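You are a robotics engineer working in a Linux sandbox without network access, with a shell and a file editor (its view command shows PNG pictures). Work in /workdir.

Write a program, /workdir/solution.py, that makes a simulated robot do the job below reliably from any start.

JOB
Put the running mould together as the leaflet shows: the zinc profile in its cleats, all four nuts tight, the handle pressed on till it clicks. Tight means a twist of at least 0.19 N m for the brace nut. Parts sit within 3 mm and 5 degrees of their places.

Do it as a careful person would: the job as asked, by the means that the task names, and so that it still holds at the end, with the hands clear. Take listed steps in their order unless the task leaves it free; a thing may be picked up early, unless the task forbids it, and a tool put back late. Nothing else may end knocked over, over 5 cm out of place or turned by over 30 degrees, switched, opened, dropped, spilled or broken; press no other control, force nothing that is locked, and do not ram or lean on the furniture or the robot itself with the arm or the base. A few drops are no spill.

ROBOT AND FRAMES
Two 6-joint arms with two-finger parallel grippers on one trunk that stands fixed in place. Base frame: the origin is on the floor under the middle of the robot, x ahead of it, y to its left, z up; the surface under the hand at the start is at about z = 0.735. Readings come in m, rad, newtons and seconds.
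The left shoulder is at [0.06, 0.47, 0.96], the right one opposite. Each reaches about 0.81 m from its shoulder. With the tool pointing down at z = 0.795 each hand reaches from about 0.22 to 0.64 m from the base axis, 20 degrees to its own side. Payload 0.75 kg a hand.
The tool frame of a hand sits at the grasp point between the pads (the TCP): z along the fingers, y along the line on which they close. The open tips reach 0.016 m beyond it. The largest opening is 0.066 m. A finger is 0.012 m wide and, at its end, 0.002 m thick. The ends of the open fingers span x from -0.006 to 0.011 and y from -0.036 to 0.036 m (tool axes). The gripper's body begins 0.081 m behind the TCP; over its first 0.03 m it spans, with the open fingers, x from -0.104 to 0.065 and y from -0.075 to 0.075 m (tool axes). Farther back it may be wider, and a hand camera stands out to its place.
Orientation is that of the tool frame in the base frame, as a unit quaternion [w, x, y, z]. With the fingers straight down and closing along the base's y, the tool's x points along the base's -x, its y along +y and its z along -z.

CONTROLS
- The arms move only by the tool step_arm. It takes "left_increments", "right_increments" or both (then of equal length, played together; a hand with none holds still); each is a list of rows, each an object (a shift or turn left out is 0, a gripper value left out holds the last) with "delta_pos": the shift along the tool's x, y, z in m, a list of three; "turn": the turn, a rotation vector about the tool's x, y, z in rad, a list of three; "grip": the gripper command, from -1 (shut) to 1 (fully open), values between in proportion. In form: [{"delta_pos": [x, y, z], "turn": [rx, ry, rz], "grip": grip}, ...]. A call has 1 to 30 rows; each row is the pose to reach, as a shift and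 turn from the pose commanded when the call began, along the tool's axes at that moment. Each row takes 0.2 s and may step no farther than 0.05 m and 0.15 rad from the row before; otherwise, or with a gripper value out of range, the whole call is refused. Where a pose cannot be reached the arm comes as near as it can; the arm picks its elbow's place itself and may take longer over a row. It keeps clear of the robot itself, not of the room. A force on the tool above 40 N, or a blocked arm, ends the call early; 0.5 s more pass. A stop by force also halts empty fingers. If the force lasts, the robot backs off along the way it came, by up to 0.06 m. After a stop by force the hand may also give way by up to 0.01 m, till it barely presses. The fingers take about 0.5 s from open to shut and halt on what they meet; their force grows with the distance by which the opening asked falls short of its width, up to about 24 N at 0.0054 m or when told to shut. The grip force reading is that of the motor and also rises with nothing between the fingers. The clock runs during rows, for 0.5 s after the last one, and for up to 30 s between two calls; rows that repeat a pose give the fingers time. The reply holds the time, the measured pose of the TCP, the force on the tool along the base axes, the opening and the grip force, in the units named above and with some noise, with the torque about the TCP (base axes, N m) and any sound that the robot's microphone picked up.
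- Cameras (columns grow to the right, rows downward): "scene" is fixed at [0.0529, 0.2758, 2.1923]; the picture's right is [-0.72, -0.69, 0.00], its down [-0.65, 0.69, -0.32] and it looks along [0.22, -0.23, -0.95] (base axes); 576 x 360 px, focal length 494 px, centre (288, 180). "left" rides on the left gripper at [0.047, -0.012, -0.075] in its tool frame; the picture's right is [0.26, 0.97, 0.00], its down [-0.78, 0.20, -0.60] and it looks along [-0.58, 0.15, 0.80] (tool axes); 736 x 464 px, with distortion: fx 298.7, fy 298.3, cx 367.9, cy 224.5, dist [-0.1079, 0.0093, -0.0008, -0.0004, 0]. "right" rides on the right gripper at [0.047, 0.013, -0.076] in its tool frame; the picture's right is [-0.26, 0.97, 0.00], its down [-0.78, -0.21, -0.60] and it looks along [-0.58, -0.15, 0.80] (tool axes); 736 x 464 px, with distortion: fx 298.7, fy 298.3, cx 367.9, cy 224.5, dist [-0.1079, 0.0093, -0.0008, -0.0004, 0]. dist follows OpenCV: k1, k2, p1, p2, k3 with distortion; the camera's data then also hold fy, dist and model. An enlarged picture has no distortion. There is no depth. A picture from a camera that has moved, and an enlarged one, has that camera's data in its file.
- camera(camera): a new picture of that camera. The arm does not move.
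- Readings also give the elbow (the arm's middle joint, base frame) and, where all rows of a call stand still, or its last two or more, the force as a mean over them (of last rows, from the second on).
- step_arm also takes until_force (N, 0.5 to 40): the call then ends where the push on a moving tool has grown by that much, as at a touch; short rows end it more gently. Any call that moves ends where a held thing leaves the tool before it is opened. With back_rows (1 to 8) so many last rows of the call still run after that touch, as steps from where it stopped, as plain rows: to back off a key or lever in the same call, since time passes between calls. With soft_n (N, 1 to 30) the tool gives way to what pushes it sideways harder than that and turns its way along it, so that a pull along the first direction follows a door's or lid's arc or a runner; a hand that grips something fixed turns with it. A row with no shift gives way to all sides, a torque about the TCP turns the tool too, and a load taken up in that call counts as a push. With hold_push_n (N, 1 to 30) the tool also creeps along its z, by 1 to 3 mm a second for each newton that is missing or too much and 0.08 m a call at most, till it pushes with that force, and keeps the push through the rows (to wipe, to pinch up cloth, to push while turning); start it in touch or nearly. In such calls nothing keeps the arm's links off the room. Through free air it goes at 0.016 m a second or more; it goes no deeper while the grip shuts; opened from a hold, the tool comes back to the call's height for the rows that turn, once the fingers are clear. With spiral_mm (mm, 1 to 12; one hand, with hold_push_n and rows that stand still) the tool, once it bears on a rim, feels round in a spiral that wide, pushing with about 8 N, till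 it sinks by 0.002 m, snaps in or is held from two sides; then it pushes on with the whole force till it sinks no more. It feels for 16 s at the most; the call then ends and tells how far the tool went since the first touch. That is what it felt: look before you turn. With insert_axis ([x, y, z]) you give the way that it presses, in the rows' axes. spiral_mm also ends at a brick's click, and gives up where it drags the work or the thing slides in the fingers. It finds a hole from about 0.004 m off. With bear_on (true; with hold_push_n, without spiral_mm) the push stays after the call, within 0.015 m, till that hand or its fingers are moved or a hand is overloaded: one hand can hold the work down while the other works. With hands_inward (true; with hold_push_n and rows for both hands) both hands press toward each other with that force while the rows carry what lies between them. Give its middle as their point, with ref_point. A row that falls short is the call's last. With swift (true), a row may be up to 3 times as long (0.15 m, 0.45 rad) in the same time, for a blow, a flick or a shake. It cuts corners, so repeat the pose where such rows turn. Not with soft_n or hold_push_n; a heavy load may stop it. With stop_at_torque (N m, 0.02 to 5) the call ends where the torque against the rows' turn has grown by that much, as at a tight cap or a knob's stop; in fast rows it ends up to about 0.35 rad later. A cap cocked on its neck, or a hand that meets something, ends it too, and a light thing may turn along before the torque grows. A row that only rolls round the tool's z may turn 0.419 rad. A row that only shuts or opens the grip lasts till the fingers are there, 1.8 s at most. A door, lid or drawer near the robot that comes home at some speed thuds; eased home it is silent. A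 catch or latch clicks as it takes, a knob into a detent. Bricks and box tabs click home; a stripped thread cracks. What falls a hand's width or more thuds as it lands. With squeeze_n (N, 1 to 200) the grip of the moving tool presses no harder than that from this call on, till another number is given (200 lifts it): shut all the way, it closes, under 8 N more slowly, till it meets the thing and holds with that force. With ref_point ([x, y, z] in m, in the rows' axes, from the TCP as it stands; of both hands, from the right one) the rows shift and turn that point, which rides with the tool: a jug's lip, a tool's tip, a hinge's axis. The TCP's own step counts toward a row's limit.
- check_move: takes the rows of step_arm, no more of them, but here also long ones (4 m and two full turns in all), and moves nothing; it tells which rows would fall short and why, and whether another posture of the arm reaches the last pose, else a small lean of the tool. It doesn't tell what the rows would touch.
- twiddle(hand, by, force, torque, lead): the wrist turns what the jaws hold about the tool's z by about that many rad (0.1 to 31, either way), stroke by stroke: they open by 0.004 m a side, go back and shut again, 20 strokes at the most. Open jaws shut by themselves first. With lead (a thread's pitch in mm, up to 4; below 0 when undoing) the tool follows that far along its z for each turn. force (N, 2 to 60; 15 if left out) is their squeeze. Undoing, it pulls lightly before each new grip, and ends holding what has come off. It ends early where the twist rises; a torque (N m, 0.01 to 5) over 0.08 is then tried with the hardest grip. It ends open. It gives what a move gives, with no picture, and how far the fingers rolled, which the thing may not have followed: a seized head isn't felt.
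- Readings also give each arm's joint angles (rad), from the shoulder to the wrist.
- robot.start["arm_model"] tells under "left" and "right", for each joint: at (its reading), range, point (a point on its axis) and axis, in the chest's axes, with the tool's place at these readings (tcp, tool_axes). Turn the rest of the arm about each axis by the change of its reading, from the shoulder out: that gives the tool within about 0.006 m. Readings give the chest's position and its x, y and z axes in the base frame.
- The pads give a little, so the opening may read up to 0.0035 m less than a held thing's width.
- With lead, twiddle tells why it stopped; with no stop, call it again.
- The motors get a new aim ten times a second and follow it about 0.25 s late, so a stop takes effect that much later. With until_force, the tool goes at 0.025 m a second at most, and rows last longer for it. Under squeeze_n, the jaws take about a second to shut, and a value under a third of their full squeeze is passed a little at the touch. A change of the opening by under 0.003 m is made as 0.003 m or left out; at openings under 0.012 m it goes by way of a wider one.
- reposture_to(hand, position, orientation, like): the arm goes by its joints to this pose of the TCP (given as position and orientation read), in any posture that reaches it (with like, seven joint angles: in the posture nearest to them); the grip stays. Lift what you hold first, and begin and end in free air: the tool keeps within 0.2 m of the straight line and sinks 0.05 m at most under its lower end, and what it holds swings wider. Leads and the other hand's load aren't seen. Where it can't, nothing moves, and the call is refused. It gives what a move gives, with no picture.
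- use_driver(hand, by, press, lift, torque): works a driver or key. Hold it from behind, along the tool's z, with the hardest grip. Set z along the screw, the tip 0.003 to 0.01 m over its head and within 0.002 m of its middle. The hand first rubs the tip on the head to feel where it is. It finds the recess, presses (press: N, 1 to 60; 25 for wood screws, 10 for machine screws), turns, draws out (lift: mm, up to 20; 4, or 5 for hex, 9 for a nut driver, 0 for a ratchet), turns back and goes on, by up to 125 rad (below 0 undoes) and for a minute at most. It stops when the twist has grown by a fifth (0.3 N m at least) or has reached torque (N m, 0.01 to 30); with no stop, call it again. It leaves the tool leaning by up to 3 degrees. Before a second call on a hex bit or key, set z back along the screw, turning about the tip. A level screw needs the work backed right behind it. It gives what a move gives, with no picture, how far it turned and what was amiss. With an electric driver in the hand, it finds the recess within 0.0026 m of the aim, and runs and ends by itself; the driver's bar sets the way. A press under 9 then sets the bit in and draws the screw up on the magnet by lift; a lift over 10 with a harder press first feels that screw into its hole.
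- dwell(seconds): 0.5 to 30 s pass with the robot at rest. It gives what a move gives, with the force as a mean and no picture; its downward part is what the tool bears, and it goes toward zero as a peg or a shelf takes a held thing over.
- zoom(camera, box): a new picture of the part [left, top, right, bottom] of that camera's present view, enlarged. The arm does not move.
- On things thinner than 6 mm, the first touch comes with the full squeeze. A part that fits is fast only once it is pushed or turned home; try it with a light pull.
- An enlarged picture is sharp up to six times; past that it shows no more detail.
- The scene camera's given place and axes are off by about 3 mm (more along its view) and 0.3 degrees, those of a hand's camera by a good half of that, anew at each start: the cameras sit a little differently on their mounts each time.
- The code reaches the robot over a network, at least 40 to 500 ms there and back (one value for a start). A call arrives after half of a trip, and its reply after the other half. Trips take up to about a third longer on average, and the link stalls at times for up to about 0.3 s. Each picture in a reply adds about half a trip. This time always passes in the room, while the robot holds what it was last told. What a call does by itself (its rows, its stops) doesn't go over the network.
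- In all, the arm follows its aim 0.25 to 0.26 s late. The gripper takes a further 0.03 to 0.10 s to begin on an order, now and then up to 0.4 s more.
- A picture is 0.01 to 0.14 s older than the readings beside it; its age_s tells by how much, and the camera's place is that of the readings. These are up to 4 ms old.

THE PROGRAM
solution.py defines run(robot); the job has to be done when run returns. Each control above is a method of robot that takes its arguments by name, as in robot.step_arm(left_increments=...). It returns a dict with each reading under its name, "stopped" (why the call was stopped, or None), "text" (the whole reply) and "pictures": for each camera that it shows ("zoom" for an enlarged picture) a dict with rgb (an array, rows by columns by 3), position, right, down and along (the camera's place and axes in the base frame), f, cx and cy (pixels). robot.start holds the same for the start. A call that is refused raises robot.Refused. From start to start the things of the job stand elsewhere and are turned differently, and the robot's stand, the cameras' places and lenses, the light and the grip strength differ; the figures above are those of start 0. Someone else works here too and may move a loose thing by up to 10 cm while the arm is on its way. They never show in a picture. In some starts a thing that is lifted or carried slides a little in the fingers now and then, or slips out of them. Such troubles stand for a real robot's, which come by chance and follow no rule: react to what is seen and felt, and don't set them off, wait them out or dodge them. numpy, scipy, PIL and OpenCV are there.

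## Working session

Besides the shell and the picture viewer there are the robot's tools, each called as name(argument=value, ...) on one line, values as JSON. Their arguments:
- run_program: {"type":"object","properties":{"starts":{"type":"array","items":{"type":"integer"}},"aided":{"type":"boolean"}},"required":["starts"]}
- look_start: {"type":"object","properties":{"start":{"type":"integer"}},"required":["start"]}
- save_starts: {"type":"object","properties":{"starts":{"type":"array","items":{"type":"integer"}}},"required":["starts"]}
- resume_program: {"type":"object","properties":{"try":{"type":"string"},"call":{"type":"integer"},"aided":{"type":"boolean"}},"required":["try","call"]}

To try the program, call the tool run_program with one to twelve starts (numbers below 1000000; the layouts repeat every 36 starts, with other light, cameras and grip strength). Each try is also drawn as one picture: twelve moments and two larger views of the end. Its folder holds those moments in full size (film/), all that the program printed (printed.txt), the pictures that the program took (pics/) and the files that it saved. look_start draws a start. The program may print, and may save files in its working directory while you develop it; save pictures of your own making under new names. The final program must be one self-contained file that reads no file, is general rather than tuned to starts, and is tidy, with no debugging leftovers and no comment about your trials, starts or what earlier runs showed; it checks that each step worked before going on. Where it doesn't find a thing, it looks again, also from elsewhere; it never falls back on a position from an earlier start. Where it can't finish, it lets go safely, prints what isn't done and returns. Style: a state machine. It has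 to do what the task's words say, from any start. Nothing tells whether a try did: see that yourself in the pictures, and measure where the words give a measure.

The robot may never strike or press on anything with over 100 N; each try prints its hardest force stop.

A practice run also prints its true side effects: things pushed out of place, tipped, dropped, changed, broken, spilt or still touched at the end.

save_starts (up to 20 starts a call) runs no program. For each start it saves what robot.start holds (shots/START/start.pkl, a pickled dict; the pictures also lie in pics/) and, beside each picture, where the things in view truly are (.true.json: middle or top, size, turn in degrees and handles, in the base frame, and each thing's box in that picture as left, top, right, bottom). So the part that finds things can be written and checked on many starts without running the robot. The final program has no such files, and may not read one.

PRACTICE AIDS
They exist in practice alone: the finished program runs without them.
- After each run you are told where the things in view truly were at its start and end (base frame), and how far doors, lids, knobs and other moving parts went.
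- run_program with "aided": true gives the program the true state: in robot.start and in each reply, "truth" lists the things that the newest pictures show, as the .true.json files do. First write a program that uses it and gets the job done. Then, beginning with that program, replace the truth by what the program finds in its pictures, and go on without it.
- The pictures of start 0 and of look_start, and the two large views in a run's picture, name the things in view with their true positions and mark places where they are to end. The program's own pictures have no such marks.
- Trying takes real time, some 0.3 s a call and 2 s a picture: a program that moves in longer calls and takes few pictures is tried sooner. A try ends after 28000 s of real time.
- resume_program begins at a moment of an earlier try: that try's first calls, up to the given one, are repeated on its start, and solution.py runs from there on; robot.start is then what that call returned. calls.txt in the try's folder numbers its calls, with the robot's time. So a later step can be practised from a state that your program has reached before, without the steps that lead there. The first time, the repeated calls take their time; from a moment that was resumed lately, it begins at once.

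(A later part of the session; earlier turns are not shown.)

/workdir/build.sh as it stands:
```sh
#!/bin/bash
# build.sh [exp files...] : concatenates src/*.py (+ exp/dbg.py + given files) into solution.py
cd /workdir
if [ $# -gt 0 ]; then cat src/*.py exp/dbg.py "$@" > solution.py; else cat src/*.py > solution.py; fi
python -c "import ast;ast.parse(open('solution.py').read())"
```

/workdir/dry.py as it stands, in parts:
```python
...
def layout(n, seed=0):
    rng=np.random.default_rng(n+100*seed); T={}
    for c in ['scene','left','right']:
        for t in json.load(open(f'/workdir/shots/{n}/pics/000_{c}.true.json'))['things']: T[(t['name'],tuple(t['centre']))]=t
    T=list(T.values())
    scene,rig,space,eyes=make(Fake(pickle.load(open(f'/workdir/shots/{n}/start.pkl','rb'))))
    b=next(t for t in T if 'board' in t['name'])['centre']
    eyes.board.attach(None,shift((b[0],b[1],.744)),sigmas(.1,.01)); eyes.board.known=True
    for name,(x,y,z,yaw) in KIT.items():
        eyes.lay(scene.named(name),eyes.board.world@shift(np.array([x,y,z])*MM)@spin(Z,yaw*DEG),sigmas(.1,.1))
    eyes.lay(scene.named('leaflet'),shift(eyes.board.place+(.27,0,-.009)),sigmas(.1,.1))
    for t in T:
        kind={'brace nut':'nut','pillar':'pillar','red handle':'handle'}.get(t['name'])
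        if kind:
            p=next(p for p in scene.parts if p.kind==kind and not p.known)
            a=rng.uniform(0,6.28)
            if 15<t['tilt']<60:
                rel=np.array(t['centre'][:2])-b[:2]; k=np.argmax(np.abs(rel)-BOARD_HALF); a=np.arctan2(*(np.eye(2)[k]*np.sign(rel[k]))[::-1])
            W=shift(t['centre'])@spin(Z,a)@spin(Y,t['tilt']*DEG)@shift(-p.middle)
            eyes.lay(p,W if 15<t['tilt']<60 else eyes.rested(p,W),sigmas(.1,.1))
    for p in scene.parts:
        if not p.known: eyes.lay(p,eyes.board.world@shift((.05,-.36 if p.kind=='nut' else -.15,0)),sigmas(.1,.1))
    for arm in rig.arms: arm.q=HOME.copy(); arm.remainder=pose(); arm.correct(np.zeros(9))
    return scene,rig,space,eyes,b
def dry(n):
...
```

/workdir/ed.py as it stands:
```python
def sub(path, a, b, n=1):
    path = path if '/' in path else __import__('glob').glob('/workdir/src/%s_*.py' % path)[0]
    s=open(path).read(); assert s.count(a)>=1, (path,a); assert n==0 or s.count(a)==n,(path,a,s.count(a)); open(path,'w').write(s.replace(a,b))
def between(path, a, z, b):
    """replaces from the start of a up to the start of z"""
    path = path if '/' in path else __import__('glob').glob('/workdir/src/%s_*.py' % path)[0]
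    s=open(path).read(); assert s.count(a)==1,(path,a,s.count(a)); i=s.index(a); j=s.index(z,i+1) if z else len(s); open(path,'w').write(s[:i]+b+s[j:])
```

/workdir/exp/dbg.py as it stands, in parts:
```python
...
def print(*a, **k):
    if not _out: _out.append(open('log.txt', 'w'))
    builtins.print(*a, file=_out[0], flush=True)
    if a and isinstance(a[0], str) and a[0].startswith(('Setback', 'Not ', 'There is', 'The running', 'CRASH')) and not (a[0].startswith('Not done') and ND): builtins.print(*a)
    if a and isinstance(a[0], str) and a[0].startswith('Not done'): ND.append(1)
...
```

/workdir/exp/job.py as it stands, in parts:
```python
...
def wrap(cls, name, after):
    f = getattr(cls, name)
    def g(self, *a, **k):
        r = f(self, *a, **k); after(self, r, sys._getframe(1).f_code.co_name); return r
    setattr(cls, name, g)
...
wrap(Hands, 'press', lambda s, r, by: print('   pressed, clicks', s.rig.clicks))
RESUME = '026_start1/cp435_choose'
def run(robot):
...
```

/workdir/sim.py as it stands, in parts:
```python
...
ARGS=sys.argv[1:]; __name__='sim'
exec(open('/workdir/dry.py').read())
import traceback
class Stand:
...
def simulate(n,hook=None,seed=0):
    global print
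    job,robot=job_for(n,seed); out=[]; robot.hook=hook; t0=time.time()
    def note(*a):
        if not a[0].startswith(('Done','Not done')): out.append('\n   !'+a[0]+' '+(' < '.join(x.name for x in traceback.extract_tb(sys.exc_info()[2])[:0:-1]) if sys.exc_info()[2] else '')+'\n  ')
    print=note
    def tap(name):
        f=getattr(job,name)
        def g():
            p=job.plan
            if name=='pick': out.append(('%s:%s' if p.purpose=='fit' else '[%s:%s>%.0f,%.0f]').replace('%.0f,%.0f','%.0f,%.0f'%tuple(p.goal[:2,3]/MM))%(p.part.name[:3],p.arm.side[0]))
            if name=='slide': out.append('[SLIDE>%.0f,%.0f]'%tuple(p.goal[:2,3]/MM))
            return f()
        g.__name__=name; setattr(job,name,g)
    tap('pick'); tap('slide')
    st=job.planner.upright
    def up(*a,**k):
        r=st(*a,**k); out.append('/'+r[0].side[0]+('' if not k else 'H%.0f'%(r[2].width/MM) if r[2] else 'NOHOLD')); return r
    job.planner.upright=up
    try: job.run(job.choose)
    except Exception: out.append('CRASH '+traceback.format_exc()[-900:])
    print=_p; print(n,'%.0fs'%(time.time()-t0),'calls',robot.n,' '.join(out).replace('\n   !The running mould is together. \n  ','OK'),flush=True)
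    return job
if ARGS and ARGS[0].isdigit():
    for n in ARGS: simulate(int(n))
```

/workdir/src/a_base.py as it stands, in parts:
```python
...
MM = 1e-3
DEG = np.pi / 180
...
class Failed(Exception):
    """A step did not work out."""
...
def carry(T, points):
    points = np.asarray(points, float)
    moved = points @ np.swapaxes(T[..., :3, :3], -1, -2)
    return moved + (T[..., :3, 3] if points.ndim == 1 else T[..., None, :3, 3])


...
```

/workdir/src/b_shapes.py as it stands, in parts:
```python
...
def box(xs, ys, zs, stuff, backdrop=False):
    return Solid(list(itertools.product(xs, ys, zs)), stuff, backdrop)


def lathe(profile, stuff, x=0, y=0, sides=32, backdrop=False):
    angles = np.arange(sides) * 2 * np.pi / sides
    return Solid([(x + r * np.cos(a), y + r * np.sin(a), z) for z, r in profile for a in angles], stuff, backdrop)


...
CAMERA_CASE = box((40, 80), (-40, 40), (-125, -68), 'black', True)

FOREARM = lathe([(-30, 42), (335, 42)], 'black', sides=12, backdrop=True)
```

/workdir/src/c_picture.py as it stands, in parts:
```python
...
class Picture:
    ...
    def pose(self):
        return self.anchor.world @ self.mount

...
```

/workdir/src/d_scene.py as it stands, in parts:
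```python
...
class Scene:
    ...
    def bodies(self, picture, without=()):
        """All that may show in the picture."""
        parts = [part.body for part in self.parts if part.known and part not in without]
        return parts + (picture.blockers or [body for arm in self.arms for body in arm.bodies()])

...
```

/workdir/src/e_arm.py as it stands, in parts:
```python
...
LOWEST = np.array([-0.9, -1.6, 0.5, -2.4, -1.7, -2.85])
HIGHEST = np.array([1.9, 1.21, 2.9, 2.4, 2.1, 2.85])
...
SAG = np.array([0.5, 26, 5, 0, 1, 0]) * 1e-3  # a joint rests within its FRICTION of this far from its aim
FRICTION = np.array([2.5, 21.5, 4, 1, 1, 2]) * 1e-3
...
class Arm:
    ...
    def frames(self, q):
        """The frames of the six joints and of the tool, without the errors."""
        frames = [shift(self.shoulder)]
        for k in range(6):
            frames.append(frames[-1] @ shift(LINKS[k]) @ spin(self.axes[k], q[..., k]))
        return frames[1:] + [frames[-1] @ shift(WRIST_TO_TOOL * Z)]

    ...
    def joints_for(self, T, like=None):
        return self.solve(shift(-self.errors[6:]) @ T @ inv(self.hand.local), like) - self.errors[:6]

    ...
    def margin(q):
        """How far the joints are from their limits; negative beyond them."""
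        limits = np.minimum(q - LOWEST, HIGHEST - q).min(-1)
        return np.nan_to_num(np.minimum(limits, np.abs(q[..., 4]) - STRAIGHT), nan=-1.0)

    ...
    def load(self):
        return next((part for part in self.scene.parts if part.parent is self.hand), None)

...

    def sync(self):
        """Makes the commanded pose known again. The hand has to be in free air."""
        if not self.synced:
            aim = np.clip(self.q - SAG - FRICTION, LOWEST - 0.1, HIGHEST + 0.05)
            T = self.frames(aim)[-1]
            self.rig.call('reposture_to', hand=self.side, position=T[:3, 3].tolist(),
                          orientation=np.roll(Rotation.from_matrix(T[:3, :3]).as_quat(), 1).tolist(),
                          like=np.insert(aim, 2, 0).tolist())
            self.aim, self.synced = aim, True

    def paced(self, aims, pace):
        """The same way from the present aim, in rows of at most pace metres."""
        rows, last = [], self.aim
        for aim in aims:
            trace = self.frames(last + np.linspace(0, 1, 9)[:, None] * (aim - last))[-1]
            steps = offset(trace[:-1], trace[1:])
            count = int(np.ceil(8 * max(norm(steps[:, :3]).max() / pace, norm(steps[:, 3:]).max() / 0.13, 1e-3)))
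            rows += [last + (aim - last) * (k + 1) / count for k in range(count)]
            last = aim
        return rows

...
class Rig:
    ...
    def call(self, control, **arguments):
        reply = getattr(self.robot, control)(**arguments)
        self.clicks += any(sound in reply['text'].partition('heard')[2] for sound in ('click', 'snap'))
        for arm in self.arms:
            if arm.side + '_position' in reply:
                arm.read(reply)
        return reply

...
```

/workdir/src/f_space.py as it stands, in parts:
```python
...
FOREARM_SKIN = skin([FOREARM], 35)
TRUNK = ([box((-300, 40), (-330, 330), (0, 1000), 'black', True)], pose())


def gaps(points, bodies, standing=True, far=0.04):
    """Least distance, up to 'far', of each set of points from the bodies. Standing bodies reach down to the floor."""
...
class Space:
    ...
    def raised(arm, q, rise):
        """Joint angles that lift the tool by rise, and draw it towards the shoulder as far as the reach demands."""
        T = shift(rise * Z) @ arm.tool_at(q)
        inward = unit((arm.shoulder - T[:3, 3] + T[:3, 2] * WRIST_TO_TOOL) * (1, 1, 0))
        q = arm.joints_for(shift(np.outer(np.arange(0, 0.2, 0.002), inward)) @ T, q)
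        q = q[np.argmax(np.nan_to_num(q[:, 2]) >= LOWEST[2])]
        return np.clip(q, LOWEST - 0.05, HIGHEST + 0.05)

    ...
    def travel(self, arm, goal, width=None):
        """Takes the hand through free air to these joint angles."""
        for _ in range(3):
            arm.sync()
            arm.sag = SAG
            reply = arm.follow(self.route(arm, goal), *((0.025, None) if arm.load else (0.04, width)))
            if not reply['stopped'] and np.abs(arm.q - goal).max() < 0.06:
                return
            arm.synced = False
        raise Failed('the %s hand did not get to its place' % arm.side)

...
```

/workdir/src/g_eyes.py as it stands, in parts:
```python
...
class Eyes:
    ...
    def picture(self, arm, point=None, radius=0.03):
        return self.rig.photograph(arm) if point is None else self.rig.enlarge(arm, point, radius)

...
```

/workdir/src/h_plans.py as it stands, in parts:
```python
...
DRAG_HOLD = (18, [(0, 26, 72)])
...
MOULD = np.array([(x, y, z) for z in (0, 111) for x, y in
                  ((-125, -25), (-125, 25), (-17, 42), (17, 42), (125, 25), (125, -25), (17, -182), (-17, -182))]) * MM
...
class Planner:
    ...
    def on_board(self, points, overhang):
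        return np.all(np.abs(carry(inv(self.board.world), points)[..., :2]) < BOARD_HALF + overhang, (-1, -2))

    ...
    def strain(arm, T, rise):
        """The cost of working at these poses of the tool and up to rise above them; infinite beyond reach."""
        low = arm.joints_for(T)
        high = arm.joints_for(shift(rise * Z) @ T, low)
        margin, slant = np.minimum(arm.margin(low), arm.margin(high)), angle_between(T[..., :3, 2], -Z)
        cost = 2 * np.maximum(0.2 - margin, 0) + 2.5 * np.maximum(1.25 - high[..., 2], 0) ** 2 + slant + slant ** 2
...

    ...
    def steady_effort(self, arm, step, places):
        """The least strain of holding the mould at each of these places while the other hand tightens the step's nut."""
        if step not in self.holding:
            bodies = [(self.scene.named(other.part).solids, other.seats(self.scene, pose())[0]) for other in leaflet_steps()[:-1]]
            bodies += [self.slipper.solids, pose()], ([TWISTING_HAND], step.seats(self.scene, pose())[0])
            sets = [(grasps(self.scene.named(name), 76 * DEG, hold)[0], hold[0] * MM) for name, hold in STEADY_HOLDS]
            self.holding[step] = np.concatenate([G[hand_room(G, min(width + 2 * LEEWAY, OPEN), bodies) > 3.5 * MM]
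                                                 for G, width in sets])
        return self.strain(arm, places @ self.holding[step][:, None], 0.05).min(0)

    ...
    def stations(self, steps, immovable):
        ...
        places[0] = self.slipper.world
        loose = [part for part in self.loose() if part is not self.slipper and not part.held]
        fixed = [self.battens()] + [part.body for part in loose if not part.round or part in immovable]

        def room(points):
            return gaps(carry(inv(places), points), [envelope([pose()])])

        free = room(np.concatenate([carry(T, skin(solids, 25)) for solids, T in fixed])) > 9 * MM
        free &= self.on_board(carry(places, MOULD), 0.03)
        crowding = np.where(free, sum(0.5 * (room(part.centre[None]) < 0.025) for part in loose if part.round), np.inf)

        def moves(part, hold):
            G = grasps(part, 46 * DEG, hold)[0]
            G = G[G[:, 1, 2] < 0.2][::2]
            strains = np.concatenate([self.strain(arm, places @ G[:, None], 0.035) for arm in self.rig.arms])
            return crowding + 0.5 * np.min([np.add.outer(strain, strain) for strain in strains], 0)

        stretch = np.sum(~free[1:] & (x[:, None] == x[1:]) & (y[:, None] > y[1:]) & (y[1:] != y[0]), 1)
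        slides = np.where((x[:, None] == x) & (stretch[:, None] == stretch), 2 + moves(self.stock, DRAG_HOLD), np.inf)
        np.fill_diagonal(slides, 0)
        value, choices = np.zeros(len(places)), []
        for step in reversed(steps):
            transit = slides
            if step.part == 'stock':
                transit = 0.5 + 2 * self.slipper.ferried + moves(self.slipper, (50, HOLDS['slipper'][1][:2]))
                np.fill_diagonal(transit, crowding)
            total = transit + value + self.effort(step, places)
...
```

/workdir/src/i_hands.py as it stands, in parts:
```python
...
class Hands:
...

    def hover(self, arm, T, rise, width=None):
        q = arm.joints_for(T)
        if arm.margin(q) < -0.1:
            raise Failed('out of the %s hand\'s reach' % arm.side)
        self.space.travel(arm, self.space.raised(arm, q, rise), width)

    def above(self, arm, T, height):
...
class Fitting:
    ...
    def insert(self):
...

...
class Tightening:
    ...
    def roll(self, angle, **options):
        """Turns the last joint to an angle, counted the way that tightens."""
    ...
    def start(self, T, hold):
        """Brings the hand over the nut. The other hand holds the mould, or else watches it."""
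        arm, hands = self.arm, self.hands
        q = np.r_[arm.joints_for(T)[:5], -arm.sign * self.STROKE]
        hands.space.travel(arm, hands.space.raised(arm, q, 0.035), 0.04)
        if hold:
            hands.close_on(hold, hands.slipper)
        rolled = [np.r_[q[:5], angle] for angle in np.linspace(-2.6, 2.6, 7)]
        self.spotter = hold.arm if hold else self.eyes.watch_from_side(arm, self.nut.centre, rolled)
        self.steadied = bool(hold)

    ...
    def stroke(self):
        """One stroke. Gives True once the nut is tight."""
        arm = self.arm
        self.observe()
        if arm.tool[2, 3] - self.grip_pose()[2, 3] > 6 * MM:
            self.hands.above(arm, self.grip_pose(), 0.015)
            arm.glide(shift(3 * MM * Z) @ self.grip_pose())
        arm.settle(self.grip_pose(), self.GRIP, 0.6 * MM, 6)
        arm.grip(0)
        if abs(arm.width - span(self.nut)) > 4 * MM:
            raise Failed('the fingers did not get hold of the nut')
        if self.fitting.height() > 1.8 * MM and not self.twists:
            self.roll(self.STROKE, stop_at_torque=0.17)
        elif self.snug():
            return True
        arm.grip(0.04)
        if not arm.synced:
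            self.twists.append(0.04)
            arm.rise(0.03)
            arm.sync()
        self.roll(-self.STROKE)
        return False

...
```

```bash
cd /workdir && python - <<'E'
from ed import *
sub('f',"TRUNK = ([box((-300, 40), (-330, 330), (0, 1000), 'black', True)], pose())\n","")
sub('b',"""
FOREARM = lathe([(-30, 42), (335, 42)], 'black', sides=12, backdrop=True)
""","""FOREARM = lathe([(-30, 42), (335, 42)], 'black', sides=12, backdrop=True)
TRUNK = ([box((-300, 181), (-610, 610), (800, 837), 'black', True)], pose())  # the plate that both arms stand on
""")
sub('d',"return parts + (picture.blockers or [body for arm in self.arms for body in arm.bodies()])","return parts + [TRUNK] + (picture.blockers or [body for arm in self.arms for body in arm.bodies()])")
sub('h',"        return self.strain(arm, places @ self.holding[step][:, None], 0.05).min(0)","""        T = places @ self.holding[step][:, None]
        return np.where(gaps(carry(T, CAMERA_CASE.corners), [TRUNK]) > 7 * MM, self.strain(arm, T, 0.05), np.inf).min(0)""")
sub('h',"        free &= self.on_board(carry(places, MOULD), 0.03)\n","        free &= self.on_board(carry(places, MOULD), 0.03) & (gaps(carry(places, MOULD), [TRUNK]) > 0.02)\n")
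between('e','    def sync(self):','    def paced(','''    def sync(self):
        """Commands the aim outright, as increments drift and a stop loses it. The hand has to be in free air."""
        if not self.synced:
            self.aim = np.clip(self.q - SAG - FRICTION, LOWEST - 0.1, HIGHEST + 0.05)
        T = self.frames(self.aim)[-1]
        self.rig.call('reposture_to', hand=self.side, position=T[:3, 3].tolist(),
                      orientation=np.roll(Rotation.from_matrix(T[:3, :3]).as_quat(), 1).tolist(),
                      like=np.insert(self.aim, 2, 0).tolist())
        self.synced = True

''')
sub('f',"""            arm.sync()
""","""            if not arm.synced:
                arm.sync()
""")
sub('i',"""    def hover(self, arm, T, rise, width=None):
        q = arm.joints_for(T)
        if arm.margin(q) < -0.1:
            raise Failed('out of the %s hand\\'s reach' % arm.side)
        self.space.travel(arm, self.space.raised(arm, q, rise), width)
""","""    def hover(self, arm, T, rise, width=None, roll=None):
        q = arm.joints_for(T)
        if arm.margin(q) < -0.1:
            raise Failed('out of the %s hand\\'s reach' % arm.side)
        self.space.travel(arm, self.space.raised(arm, q if roll is None else np.r_[q[:5], roll], rise), width)
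        arm.sync()
""")
sub('i',"""        q = np.r_[arm.joints_for(T)[:5], -arm.sign * self.STROKE]
        hands.space.travel(arm, hands.space.raised(arm, q, 0.035), 0.04)
""","""        hands.hover(arm, T, 0.035, 0.04, -arm.sign * self.STROKE)
""")
sub('i',"rolled = [np.r_[q[:5], angle] for","rolled = [np.r_[arm.joints_for(T)[:5], angle] for")
sub('exp/job.py',"RESUME = '026_start1/cp435_choose'","RESUME = None")
sub('exp/job.py',"RESUME = None","""wrap(Arm, 'settle', lambda s, r, by: r > 1.5 * MM and print('   [%d] UNSETTLED' % s.rig.robot.n, by, s.side, '%.1f' % (r / MM), 'f', s.force, 'lag', (s.q - s.aim - SAG) * 1000))
RESUME = None""")
E
python - <<'E'
import json,glob
for n in range(36):
    T={}
    for c in ['scene','left','right']:
        for t in json.load(open(f'/workdir/shots/{n}/pics/000_{c}.true.json'))['things']: T[(t['name'],tuple(t['centre']))]=t
    L=[(t['name'][-6:],t['centre'][:2],t['tilt']) for t in T.values() if t['centre'][0]<.245]
    if L: print(n,L)
E
(timeout 570 python sim.py 6 24 34 1 0 2 10 14 16 17 23 | cut -c1-400 | head -40 > d1.txt) & (timeout 570 python sim.py 8 28 32 35 30 3 20 19 4 | cut -c1-400| head -40 > d2.txt); wait; cat d1.txt d2.txt
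```

```text
0 [('ce nut', [0.231, -0.48], 0)]
1 [('ce nut', [0.241, 0.24], 0), ('ce nut', [0.244, -0.22], 0)]
2 [('ce nut', [0.233, 0.231], 0)]
4 [('pillar', [0.222, 0.174], 0), ('ce nut', [0.237, -0.333], 0)]
8 [('pillar', [0.229, 0.331], 0)]
10 [('pillar', [0.232, 0.187], 0)]
14 [('pillar', [0.237, 0.255], 0)]
23 [('ce nut', [0.221, 0.28], 0), ('ce nut', [0.235, -0.208], 0)]
24 [('ce nut', [0.238, 0.188], 0), ('ce nut', [0.2, -0.224], 0)]
28 [('ce nut', [0.222, -0.101], 0)]
34 [('pillar', [0.239, 0.23], 0), ('ce nut', [0.209, -0.323], 0)]
6 41s calls 671 [nut:r>230,-180] sto:r zin:r pil:l pil:l lon:l sho:l nut:l /lH26 nut:l /lH26 nut:r /rH18 nut:r /rH18 [han:r>492,-283] han:r /l OK
24 36s calls 624 sto:r zin:r pil:l pil:l lon:l sho:l nut:l /lH26 nut:l /lH26 nut:r /rH18 nut:r /rH18 han:r /l OK
34 30s calls 625 sto:r zin:r pil:l pil:l lon:l sho:l nut:l /lH26 nut:r /lH26 nut:r /rH18 nut:r /rH18 han:r /l OK
1 38s calls 649 [sli:l>330,90] sto:r zin:r pil:l pil:l lon:l sho:l nut:l /lH26 nut:l /lH26 nut:r /rH18 nut:r /rH18 han:r /l OK
0 39s calls 651 [sli:l>330,90] sto:r zin:r pil:l pil:l lon:l sho:l nut:l /lH26 nut:l /lH26 nut:r /rH18 nut:r /rH18 han:r /l OK
2 59s calls 730 [nut:l>560,500] [nut:r>400,-300] [nut:l>560,320] [han:l>498,263] [sli:l>330,90] sto:r zin:r pil:l pil:l lon:l sho:l nut:l /lH26 nut:l /lH26 nut:r /rH18 nut:l /rH18 han:l /l OK
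10 41s calls 669 [pil:l>560,340] [sli:l>330,85] sto:r zin:r pil:l pil:l lon:l sho:l nut:l /lH26 nut:l /lH26 nut:r /rH18 nut:r /rH18 han:r /l OK
14 57s calls 686 [nut:r>420,-350] [nut:l>560,410] [sli:l>330,85] sto:r zin:r pil:l pil:l lon:l sho:l nut:l /lH26 nut:l /lH26 nut:r /rH18 nut:l /rH18 han:r /l OK
16 42s calls 671 [nut:l>560,340] [sli:l>330,70] sto:r zin:r pil:l pil:l lon:l sho:l nut:l /lH26 nut:r /lH26 nut:l /rH18 nut:r /rH18 han:r /l OK
```

```bash
cd /workdir && sed -i 's/^import traceback$/import traceback,signal\ndef _al(*a): raise Exception("TIMEOUT")\nsignal.signal(signal.SIGALRM,_al)/; s/    try: job.run(job.choose)/    signal.alarm(150)\n    try: job.run(job.choose)/; s/traceback.format_exc()\[-900:\]/repr(sys.exc_info()[1])+" < ".join(x.name+":%d"%x.lineno for x in traceback.extract_tb(sys.exc_info()[2])[:0:-1])/' sim.py; (python sim.py 8 | cut -c1-600 | head -20 > d1.txt) & (python sim.py 17 23| cut -c1-600| head -20 > d2.txt); wait; cat d1.txt d2.txt
```

```text
8 150s calls 500 [sli:l>330,90] sto:r zin:r pil:l [SLIDE>330,120] [SLIDE>330,60] [SLIDE>330,60] [SLIDE>330,60] [SLIDE>330,60] [SLIDE>330,60] [SLIDE>330,60] [SLIDE>330,60] [SLIDE>330,60] [SLIDE>330,60] [SLIDE>330,60] [SLIDE>330,60] [SLIDE>330,60] [SLIDE>330,60] [SLIDE>330,60] [SLIDE>330,60] [SLIDE>330,60] [SLIDE>330,60] [SLIDE>330,60] [SLIDE>330,60] [SLIDE>330,60] [SLIDE>330,60] [SLIDE>330,60] [SLIDE>330,60] [SLIDE>330,60] [SLIDE>330,60] [SLIDE>330,60] [SLIDE>330,60] [SLIDE>330,60] [SLIDE>330,60] [SLIDE>330,60] [SLIDE>330,60] CRASH Exception('TIMEOUT')_al:6 < beyond:27 < gaps:35 < hand_room:47 
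17 150s calls 755 [sli:l>330,80] sto:r zin:r pil:l pil:l lon:l sho:l nut:l /lH26 nut:l /lH26 nut:r /rH18 nut:r /rH18 [SLIDE>330,110] [SLIDE>330,50] [SLIDE>330,50] [SLIDE>330,50] [SLIDE>330,50] [SLIDE>330,50] [SLIDE>330,50] [SLIDE>330,50] [SLIDE>330,50] [SLIDE>330,50] [SLIDE>330,50] [SLIDE>330,50] [SLIDE>330,50] [SLIDE>330,50] [SLIDE>330,50] [SLIDE>330,50] [SLIDE>330,50] CRASH Exception('TIMEOUT')_al:6 < _amax:43 < beyond:27 < gaps:33 < hand_room:47 < room:66 < squeeze:147 < landing:176 < staging:357 < <genexpr>:325 < cheapest:109 < ferry:325 < shelve:404 < make_room:414 < next_move:370 < choos
23 48s calls 667 [han:l>343,260] [sli:l>330,90] sto:r zin:r pil:l pil:l lon:l sho:l nut:l /lH26 nut:l /lH26 nut:r /rH18 nut:r /rH18 han:l /l OK
```

```bash
cd /workdir && python - <<'E'
from ed import *
sub('h',"slides = np.where((x[:, None] == x) & (stretch[:, None] == stretch), 2 + moves(self.stock, DRAG_HOLD), np.inf)",
"""possible = (x[:, None] == x) & (stretch[:, None] == stretch) & (np.abs(y[:, None] - y) > 0.012)
        slides = np.where(possible, 2 + moves(self.stock, DRAG_HOLD), np.inf)""")
sub('/workdir/dry.py',"            a=rng.uniform(0,6.28)\n","            a=rng.uniform(0,6.28) if seed else (t['yaw']-90)*DEG\n")
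sub('/workdir/sim.py',"    for n in ARGS: simulate(int(n))","    for n in ARGS: simulate(int(n)%100,seed=int(n)//100)")
E
python - <<'E'
import json,glob
for n in range(36):
    T={}
    for c in ['scene','left','right']:
        for t in json.load(open(f'/workdir/shots/{n}/pics/000_{c}.true.json'))['things']: T[(t['name'],tuple(t['centre']))]=t
    L=[(t['name'][-4:],[round(1000*v) for v in t['centre']],t['yaw'],t['tilt']) for t in T.values() if t['tilt']>5 and t['name']!='leaflet']
    print(n,*L)
E
```

```text
0 ('ndle', [358, -350, 758], 2.0, 81)
1 ('ndle', [429, -228, 758], 103.0, 81)
2 ('ndle', [404, -55, 758], 170.0, 81)
3 (' nut', [260, 406, 746], -86.0, 42) ('ndle', [364, -204, 758], 170.0, 81)
4 ('ndle', [342, -284, 758], -112.0, 81)
5 (' nut', [361, 225, 747], -154.0, 55) ('ndle', [456, -145, 758], -105.0, 81)
6 ('ndle', [301, -200, 758], -174.0, 81)
7 ('ndle', [500, -175, 758], 114.0, 81)
8 ('llar', [623, 205, 745], 87.0, 90) ('ndle', [449, -172, 758], 20.0, 81)
9 ('ndle', [408, -367, 758], -112.0, 81)
10 ('ndle', [374, -252, 758], 57.0, 81)
11 ('ndle', [546, -252, 758], -17.0, 81)
12 ('ndle', [449, -73, 758], -17.0, 81)
13 ('ndle', [473, -73, 758], -70.0, 81)
14 ('ndle', [426, -104, 758], -40.0, 81)
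15 ('ndle', [488, -49, 758], -154.0, 81)
16 (' nut', [589, -436, 747], -78.0, 49) ('ndle', [357, -312, 758], 162.0, 81)
17 ('ndle', [290, -193, 758], 165.0, 81)
18 (' nut', [645, -353, 747], 98.0, 90) ('ndle', [398, -270, 758], 58.0, 81)
19 ('ndle', [347, -129, 758], -5.0, 81)
20 ('ndle', [359, -78, 758], -1.0, 81)
21 ('ndle', [512, -122, 758], -68.0, 81)
22 ('ndle', [507, -219, 758], 88.0, 81)
23 ('ndle', [419, -74, 758], -50.0, 81)
24 ('ndle', [314, -153, 758], -134.0, 81)
25 ('ndle', [423, -234, 758], -49.0, 81)
26 ('ndle', [356, -257, 758], -127.0, 81)
27 ('ndle', [343, -266, 758], 159.0, 81)
28 ('llar', [629, 430, 745], 90.0, 90) ('ndle', [390, -42, 758], -14.0, 81)
29 ('ndle', [434, -300, 758], -31.0, 81)
30 (' nut', [334, 419, 745], 114.0, 16) ('ndle', [296, -188, 758], 113.0, 81)
31 (' nut', [312, 145, 747], 144.0, 51) ('ndle', [396, -132, 758], -132.0, 81)
32 ('llar', [341, 458, 745], -3.0, 90) (' nut', [652, -347, 747], -82.0, 90) ('ndle', [406, -377, 758], 117.0, 81)
33 (' nut', [689, 189, 747], -151.0, 52) ('ndle', [486, -256, 758], -82.0, 81)
34 ('ndle', [268, -148, 758], -69.0, 81)
35 (' nut', [696, 240, 747], 94.0, 90) ('ndle', [605, -212, 758], 38.0, 81)
```

```bash
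cd /workdir && ./build.sh exp/job.py && (nohup nice -n 19 python sim.py 8 28 17 35 30 31 16 34 32 18 9 13 15 19 20 25 26 29 > d1.txt 2>&1 &)
```

```text
(no output)
```

run_program(starts=[3,12,18,27,5,24,33,32], aided=true)

```text
start 3: the program ran to its end; ended at 1889 s after 1481 calls; force stops 0; side effects: none; picture: runs/028_start3/film.png
truly, at the start (base frame, m): stock middle [0.536, -0.21, 0.797], turned -90.0 degrees; zinc profile middle [0.456, -0.185, 0.795], turned -90.0 degrees; pillar middle [0.354, 0.37, 0.774], turned 66.0 degrees; long brace middle [0.545, 0.41, 0.757], turned -89.0 degrees; pillar middle [0.583, 0.299, 0.774], turned -14.0 degrees; short brace middle [0.485, 0.41, 0.757], turned -92.0 degrees; brace nut middle [0.26, 0.406, 0.746], turned -86.0 degrees; brace nut middle [0.425, 0.341, 0.752], turned 102.0 degrees; brace nut middle [0.402, -0.253, 0.752], turned -152.0 degrees; brace nut middle [0.516, 0.006, 0.752], turned -11.0 degrees; red handle middle [0.364, -0.204, 0.758], turned 170.0 degrees; slipper middle [0.445, 0.18, 0.797], turned -90.0 degrees; running mould work board middle [0.45, 0.11, 0.749], turned -90.0 degrees; leaflet middle [0.77, 0.107, 0.868], turned -94.0 degrees
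truly, at the end (base frame, m): stock middle [0.37, 0.063, 0.797], turned -91.0 degrees; zinc profile middle [0.362, 0.033, 0.8], turned -91.0 degrees; pillar middle [0.475, 0.129, 0.799], turned 5.0 degrees; long brace middle [0.324, 0.054, 0.834], turned -59.0 degrees; pillar middle [0.276, 0.135, 0.799], turned -10.0 degrees; short brace middle [0.424, 0.081, 0.834], turned -137.0 degrees; brace nut middle [0.372, -0.025, 0.847], turned 79.0 degrees; brace nut middle [0.475, 0.13, 0.847], turned 66.0 degrees; brace nut middle [0.373, 0.033, 0.847], turned -165.0 degrees; brace nut middle [0.275, 0.135, 0.847], turned -151.0 degrees; red handle middle [0.375, 0.138, 0.85], turned 136.0 degrees
Setback in tighten: the nut is stuck above the brace
Not confirmed in the last look: a pillar on the near stud
The running mould is together.

start 12: the program ran to its end; ended at 2228 s after 1515 calls; force stops 0; side effects: none; picture: runs/028_start12/film.png
truly, at the start (base frame, m): stock middle [0.586, -0.26, 0.797], turned -90.0 degrees; zinc profile middle [0.506, -0.235, 0.795], turned -90.0 degrees; pillar middle [0.387, 0.193, 0.774], turned 167.0 degrees; long brace middle [0.595, 0.36, 0.757], turned -89.0 degrees; pillar middle [0.412, 0.431, 0.774], turned -76.0 degrees; short brace middle [0.535, 0.36, 0.757], turned -92.0 degrees; brace nut middle [0.462, 0.502, 0.752], turned 40.0 degrees; brace nut middle [0.368, 0.068, 0.752], turned -170.0 degrees; brace nut middle [0.463, -0.159, 0.752], turned 63.0 degrees; brace nut middle [0.649, -0.287, 0.752], turned 178.0 degrees; red handle middle [0.449, -0.073, 0.758], turned -17.0 degrees; slipper middle [0.495, 0.13, 0.797], turned -90.0 degrees; running mould work board middle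 [0.5, 0.06, 0.749], turned -90.0 degrees
truly, at the end (base frame, m): stock middle [0.425, -0.013, 0.797], turned -93.0 degrees; zinc profile middle [0.417, -0.042, 0.8], turned -93.0 degrees; pillar middle [0.334, 0.062, 0.799], turned 155.0 degrees; long brace middle [0.379, -0.021, 0.834], turned 119.0 degrees; pillar middle [0.532, 0.051, 0.799], turned 96.0 degrees; short brace middle [0.48, 0.003, 0.834], turned -137.0 degrees; brace nut middle [0.533, 0.051, 0.847], turned 118.0 degrees; brace nut middle [0.334, 0.061, 0.847], turned 158.0 degrees; brace nut middle [0.428, -0.044, 0.847], turned 78.0 degrees; brace nut middle [0.425, -0.102, 0.847], turned -158.0 degrees; red handle middle [0.433, 0.061, 0.85], turned 178.0 degrees
Setback in pick: the nut is not where it was
The running mould is together.

start 18: the program ran to its end; ended at 1794 s after 1302 calls; force stops 0; side effects: none; picture: runs/028_start18/film.png
truly, at the start (base frame, m): stock middle [0.536, -0.41, 0.797], turned -90.0 degrees; zinc profile middle [0.456, -0.385, 0.795], turned -90.0 degrees; pillar middle [0.34, 0.129, 0.774], turned 80.0 degrees; long brace middle [0.545, 0.21, 0.757], turned -89.0 degrees; pillar middle [0.499, -0.134, 0.774], turned -26.0 degrees; short brace middle [0.485, 0.21, 0.757], turned -92.0 degrees; brace nut middle [0.623, 0.148, 0.752], turned -40.0 degrees; brace nut middle [0.281, 0.08, 0.752], turned 46.0 degrees; brace nut middle [0.484, -0.247, 0.752], turned 28.0 degrees; brace nut middle [0.645, -0.353, 0.747], turned 98.0 degrees; red handle middle [0.398, -0.27, 0.758], turned 58.0 degrees; slipper middle [0.445, -0.02, 0.797], turned -90.0 degrees; running mould work board middle [0.45, -0.09, 0.749], turned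 -90.0 degrees
truly, at the end (base frame, m): stock middle [0.421, 0.038, 0.797], turned -91.0 degrees; zinc profile middle [0.414, 0.009, 0.8], turned -91.0 degrees; pillar middle [0.526, 0.107, 0.799], turned 83.0 degrees; long brace middle [0.374, 0.031, 0.834], turned 121.0 degrees; pillar middle [0.327, 0.11, 0.798], turned 38.0 degrees; short brace middle [0.475, 0.057, 0.834], turned 44.0 degrees; brace nut middle [0.424, 0.008, 0.847], turned -66.0 degrees; brace nut middle [0.526, 0.106, 0.847], turned 62.0 degrees; brace nut middle [0.326, 0.11, 0.847], turned -19.0 degrees; brace nut middle [0.645, -0.353, 0.747], turned 98.0 degrees; red handle middle [0.4, -0.265, 0.758], turned 57.0 degrees
Setback in tighten: out of the right hand's reach
Setback in tighten: no hand reaches there from above
Setback in tighten: no hand reaches there from above
Setback in tighten: no hand reaches there from above
Setback in tighten: no hand reaches there from above
Setback in tighten: no hand reaches there from above
Setback in tighten: no hand reaches there from above
Setback in tighten: no hand reaches there from above
Setback in tighten: no hand reaches there from above
Setback in tighten: no hand reaches there from above
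Setback in tighten: no hand reaches there from above
Setback in tighten: no hand reaches there from above
Setback in tighten: no hand reaches there from above
Setback in tighten: no hand reaches there from above
Not done: a tight nut on the middle stud

start 27: the program ran to its end; ended at 2005 s after 1511 calls; force stops 0; side effects: none; picture: runs/028_start27/film.png
truly, at the start (base frame, m): stock middle [0.486, -0.41, 0.797], turned -90.0 degrees; zinc profile middle [0.406, -0.385, 0.795], turned -90.0 degrees; pillar middle [0.54, 0.255, 0.774], turned -60.0 degrees; long brace middle [0.495, 0.21, 0.757], turned -89.0 degrees; pillar middle [0.269, 0.13, 0.774], turned 177.0 degrees; short brace middle [0.435, 0.21, 0.757], turned -92.0 degrees; brace nut middle [0.306, 0.351, 0.752], turned 32.0 degrees; brace nut middle [0.294, -0.094, 0.752], turned -162.0 degrees; brace nut middle [0.29, -0.419, 0.752], turned 39.0 degrees; brace nut middle [0.392, -0.166, 0.752], turned 31.0 degrees; red handle middle [0.343, -0.266, 0.758], turned 159.0 degrees; slipper middle [0.395, -0.02, 0.797], turned -90.0 degrees; running mould work board middle [0.4, -0.09, 0.749], turned -90.0 degrees
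truly, at the end (base frame, m): stock middle [0.316, 0.001, 0.797], turned -91.0 degrees; zinc profile middle [0.309, -0.03, 0.8], turned -91.0 degrees; pillar middle [0.42, 0.069, 0.799], turned 5.0 degrees; long brace middle [0.271, -0.007, 0.834], turned -59.0 degrees; pillar middle [0.222, 0.073, 0.799], turned 173.0 degrees; short brace middle [0.37, 0.019, 0.834], turned 44.0 degrees; brace nut middle [0.421, 0.068, 0.847], turned -2.0 degrees; brace nut middle [0.221, 0.073, 0.847], turned 106.0 degrees; brace nut middle [0.319, -0.087, 0.847], turned 11.0 degrees; brace nut middle [0.32, -0.029, 0.847], turned 70.0 degrees; red handle middle [0.321, 0.076, 0.85], turned -150.0 degrees
Not confirmed in the last look: a pillar on the near stud
The running mould is together.

start 5: the program ran to its end; ended at 2416 s after 1085 calls; force stops 0; side effects: horse nut0 on the floor; picture: runs/028_start5/film.png
truly, at the start (base frame, m): stock middle [0.636, -0.21, 0.797], turned -90.0 degrees; zinc profile middle [0.556, -0.185, 0.795], turned -90.0 degrees; pillar middle [0.43, 0.286, 0.774], turned 123.0 degrees; long brace middle [0.645, 0.41, 0.757], turned -89.0 degrees; pillar middle [0.532, 0.276, 0.774], turned -36.0 degrees; short brace middle [0.585, 0.41, 0.757], turned -92.0 degrees; brace nut middle [0.361, 0.225, 0.747], turned -154.0 degrees; brace nut middle [0.478, 0.503, 0.752], turned 39.0 degrees; brace nut middle [0.517, -0.105, 0.752], turned 58.0 degrees; red handle middle [0.456, -0.145, 0.758], turned -105.0 degrees; running mould work board middle [0.55, 0.11, 0.749], turned -90.0 degrees; slipper middle [0.545, 0.18, 0.797], turned -90.0 degrees
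truly, at the end (base frame, m): stock middle [0.63, -0.105, 0.797], turned -89.0 degrees; zinc profile middle [0.547, -0.138, 0.795], turned -90.0 degrees; pillar middle [0.421, 0.333, 0.774], turned 123.0 degrees; long brace middle [0.636, 0.459, 0.757], turned -89.0 degrees; pillar middle [0.523, 0.324, 0.774], turned -35.0 degrees; short brace middle [0.576, 0.458, 0.757], turned -92.0 degrees; brace nut middle [0.223, -0.179, 0.008], turned -130.0 degrees; brace nut middle [0.51, -0.057, 0.752], turned 58.0 degrees; brace nut middle [0.669, -0.102, 0.752], turned 92.0 degrees; red handle middle [0.449, -0.125, 0.758], turned 123.0 degrees
Setback in pick: the nut has moved
Setback in pick: out of the left hand's reach
Setback in pick: the nut is not where it was
Setback in pick: the nut is not where it was
Setback in pick: out of the left hand's reach
Setback in pick: the nut is not where it was
Setback in pick: out of the left hand's reach
Setback in pick: the nut is not where it was
Setback in pick: the nut has moved
Setback in pick: the nut is not where it was
Setback in pick: the nut is not where it was
Setback in pick: the nut has moved
Setback in pick: the nut is not where it was
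Setback in pick: the nut has moved
Not done: the stock in the slipper's groove

start 24: the program ran to its end; ended at 3024 s after 2129 calls; force stops 0; side effects: none; picture: runs/028_start24/film.png
truly, at the start (base frame, m): stock middle [0.436, -0.31, 0.797], turned -90.0 degrees; zinc profile middle [0.356, -0.285, 0.795], turned -90.0 degrees; pillar middle [0.309, 0.459, 0.774], turned -72.0 degrees; long brace middle [0.445, 0.31, 0.757], turned -89.0 degrees; pillar middle [0.496, 0.311, 0.774], turned -131.0 degrees; short brace middle [0.385, 0.31, 0.757], turned -92.0 degrees; brace nut middle [0.238, 0.188, 0.752], turned 125.0 degrees; brace nut middle [0.324, 0.177, 0.752], turned 116.0 degrees; brace nut middle [0.31, -0.308, 0.752], turned -35.0 degrees; brace nut middle [0.2, -0.224, 0.752], turned -57.0 degrees; red handle middle [0.314, -0.153, 0.758], turned -134.0 degrees; slipper middle [0.345, 0.08, 0.797], turned -90.0 degrees; running mould work board middle [0.35, 0.01, 0.749], turned -90.0 degrees; leaflet middle [0.709, 0.098, 0.868], turned -93.0 degrees
truly, at the end (base frame, m): stock middle [0.377, 0.038, 0.797], turned -99.0 degrees; zinc profile middle [0.366, 0.01, 0.8], turned -99.0 degrees; pillar middle [0.293, 0.123, 0.799], turned -73.0 degrees; long brace middle [0.331, 0.036, 0.834], turned 113.0 degrees; pillar middle [0.491, 0.09, 0.799], turned 107.0 degrees; short brace middle [0.433, 0.049, 0.834], turned -144.0 degrees; brace nut middle [0.49, 0.09, 0.847], turned 164.0 degrees; brace nut middle [0.293, 0.123, 0.847], turned -33.0 degrees; brace nut middle [0.376, 0.008, 0.847], turned -137.0 degrees; brace nut middle [0.368, -0.05, 0.847], turned 92.0 degrees; red handle middle [0.392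, 0.111, 0.85], turned -167.0 degrees
Setback in tighten: the nut is stuck above the brace
Setback in tighten: the fingers did not get hold of the nut
Setback in tighten: the nut is stuck above the brace
The running mould is together.

start 33: the program ran to its end; ended at 274 s after 131 calls; force stops 0; side effects: none; picture: runs/028_start33/film.png
truly, at the start (base frame, m): stock middle [0.586, -0.41, 0.797], turned -90.0 degrees; zinc profile middle [0.506, -0.385, 0.795], turned -90.0 degrees; pillar middle [0.411, 0.038, 0.774], turned 41.0 degrees; long brace middle [0.595, 0.21, 0.757], turned -89.0 degrees; pillar middle [0.419, 0.306, 0.774], turned -12.0 degrees; short brace middle [0.535, 0.21, 0.757], turned -92.0 degrees; brace nut middle [0.689, 0.189, 0.747], turned -151.0 degrees; brace nut middle [0.34, 0.186, 0.752], turned -108.0 degrees; brace nut middle [0.541, -0.407, 0.752], turned -3.0 degrees; brace nut middle [0.456, -0.155, 0.752], turned 57.0 degrees; red handle middle [0.486, -0.256, 0.758], turned -82.0 degrees; slipper middle [0.495, -0.02, 0.797], turned -90.0 degrees; running mould work board middle [0.5, -0.09, 0.749], turned -90.0 degrees
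truly, at the end (base frame, m): stock middle [0.586, -0.41, 0.797], turned -90.0 degrees; zinc profile middle [0.506, -0.385, 0.795], turned -90.0 degrees; pillar middle [0.411, 0.038, 0.774], turned 41.0 degrees; long brace middle [0.595, 0.21, 0.757], turned -89.0 degrees; pillar middle [0.419, 0.306, 0.774], turned -12.0 degrees; short brace middle [0.535, 0.21, 0.757], turned -92.0 degrees; brace nut middle [0.689, 0.189, 0.747], turned -151.0 degrees; brace nut middle [0.34, 0.186, 0.752], turned -108.0 degrees; brace nut middle [0.541, -0.407, 0.752], turned -3.0 degrees; brace nut middle [0.342, -0.52, 0.752], turned -13.0 degrees; red handle middle [0.499, -0.523, 0.764], turned 173.0 degrees
There is no way to get on with the stock in the slipper's groove
Not done: the stock in the slipper's groove

start 32: the program ran to its end; ended at 2190 s after 1502 calls; force stops 0; side effects: none; picture: runs/028_start32/film.png
truly, at the start (base frame, m): stock middle [0.536, -0.36, 0.797], turned -90.0 degrees; zinc profile middle [0.456, -0.335, 0.795], turned -90.0 degrees; pillar middle [0.341, 0.458, 0.745], turned -3.0 degrees; long brace middle [0.545, 0.26, 0.757], turned -89.0 degrees; pillar middle [0.322, -0.029, 0.774], turned 12.0 degrees; short brace middle [0.485, 0.26, 0.757], turned -92.0 degrees; brace nut middle [0.303, 0.372, 0.752], turned -147.0 degrees; brace nut middle [0.351, 0.185, 0.752], turned 102.0 degrees; brace nut middle [0.435, -0.231, 0.752], turned -180.0 degrees; brace nut middle [0.652, -0.347, 0.747], turned -82.0 degrees; red handle middle [0.406, -0.377, 0.758], turned 117.0 degrees; slipper middle [0.445, 0.03, 0.797], turned -90.0 degrees; running mould work board middle [0.45, -0.04, 0.749], turned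 -90.0 degrees
truly, at the end (base frame, m): stock middle [0.377, 0.021, 0.797], turned -94.0 degrees; zinc profile middle [0.368, -0.009, 0.8], turned -94.0 degrees; pillar middle [0.287, 0.098, 0.799], turned -37.0 degrees; long brace middle [0.331, 0.015, 0.834], turned 118.0 degrees; pillar middle [0.485, 0.081, 0.799], turned -150.0 degrees; short brace middle [0.431, 0.036, 0.834], turned 41.0 degrees; brace nut middle [0.486, 0.082, 0.847], turned -110.0 degrees; brace nut middle [0.286, 0.098, 0.847], turned 73.0 degrees; brace nut middle [0.379, -0.01, 0.847], turned 69.0 degrees; brace nut middle [0.375, -0.067, 0.847], turned 71.0 degrees; red handle middle [0.386, 0.095, 0.85], turned 122.0 degrees
Setback in pick: the nut is not where it was
Setback in pick: the nut is not where it was
The running mould is together.
```

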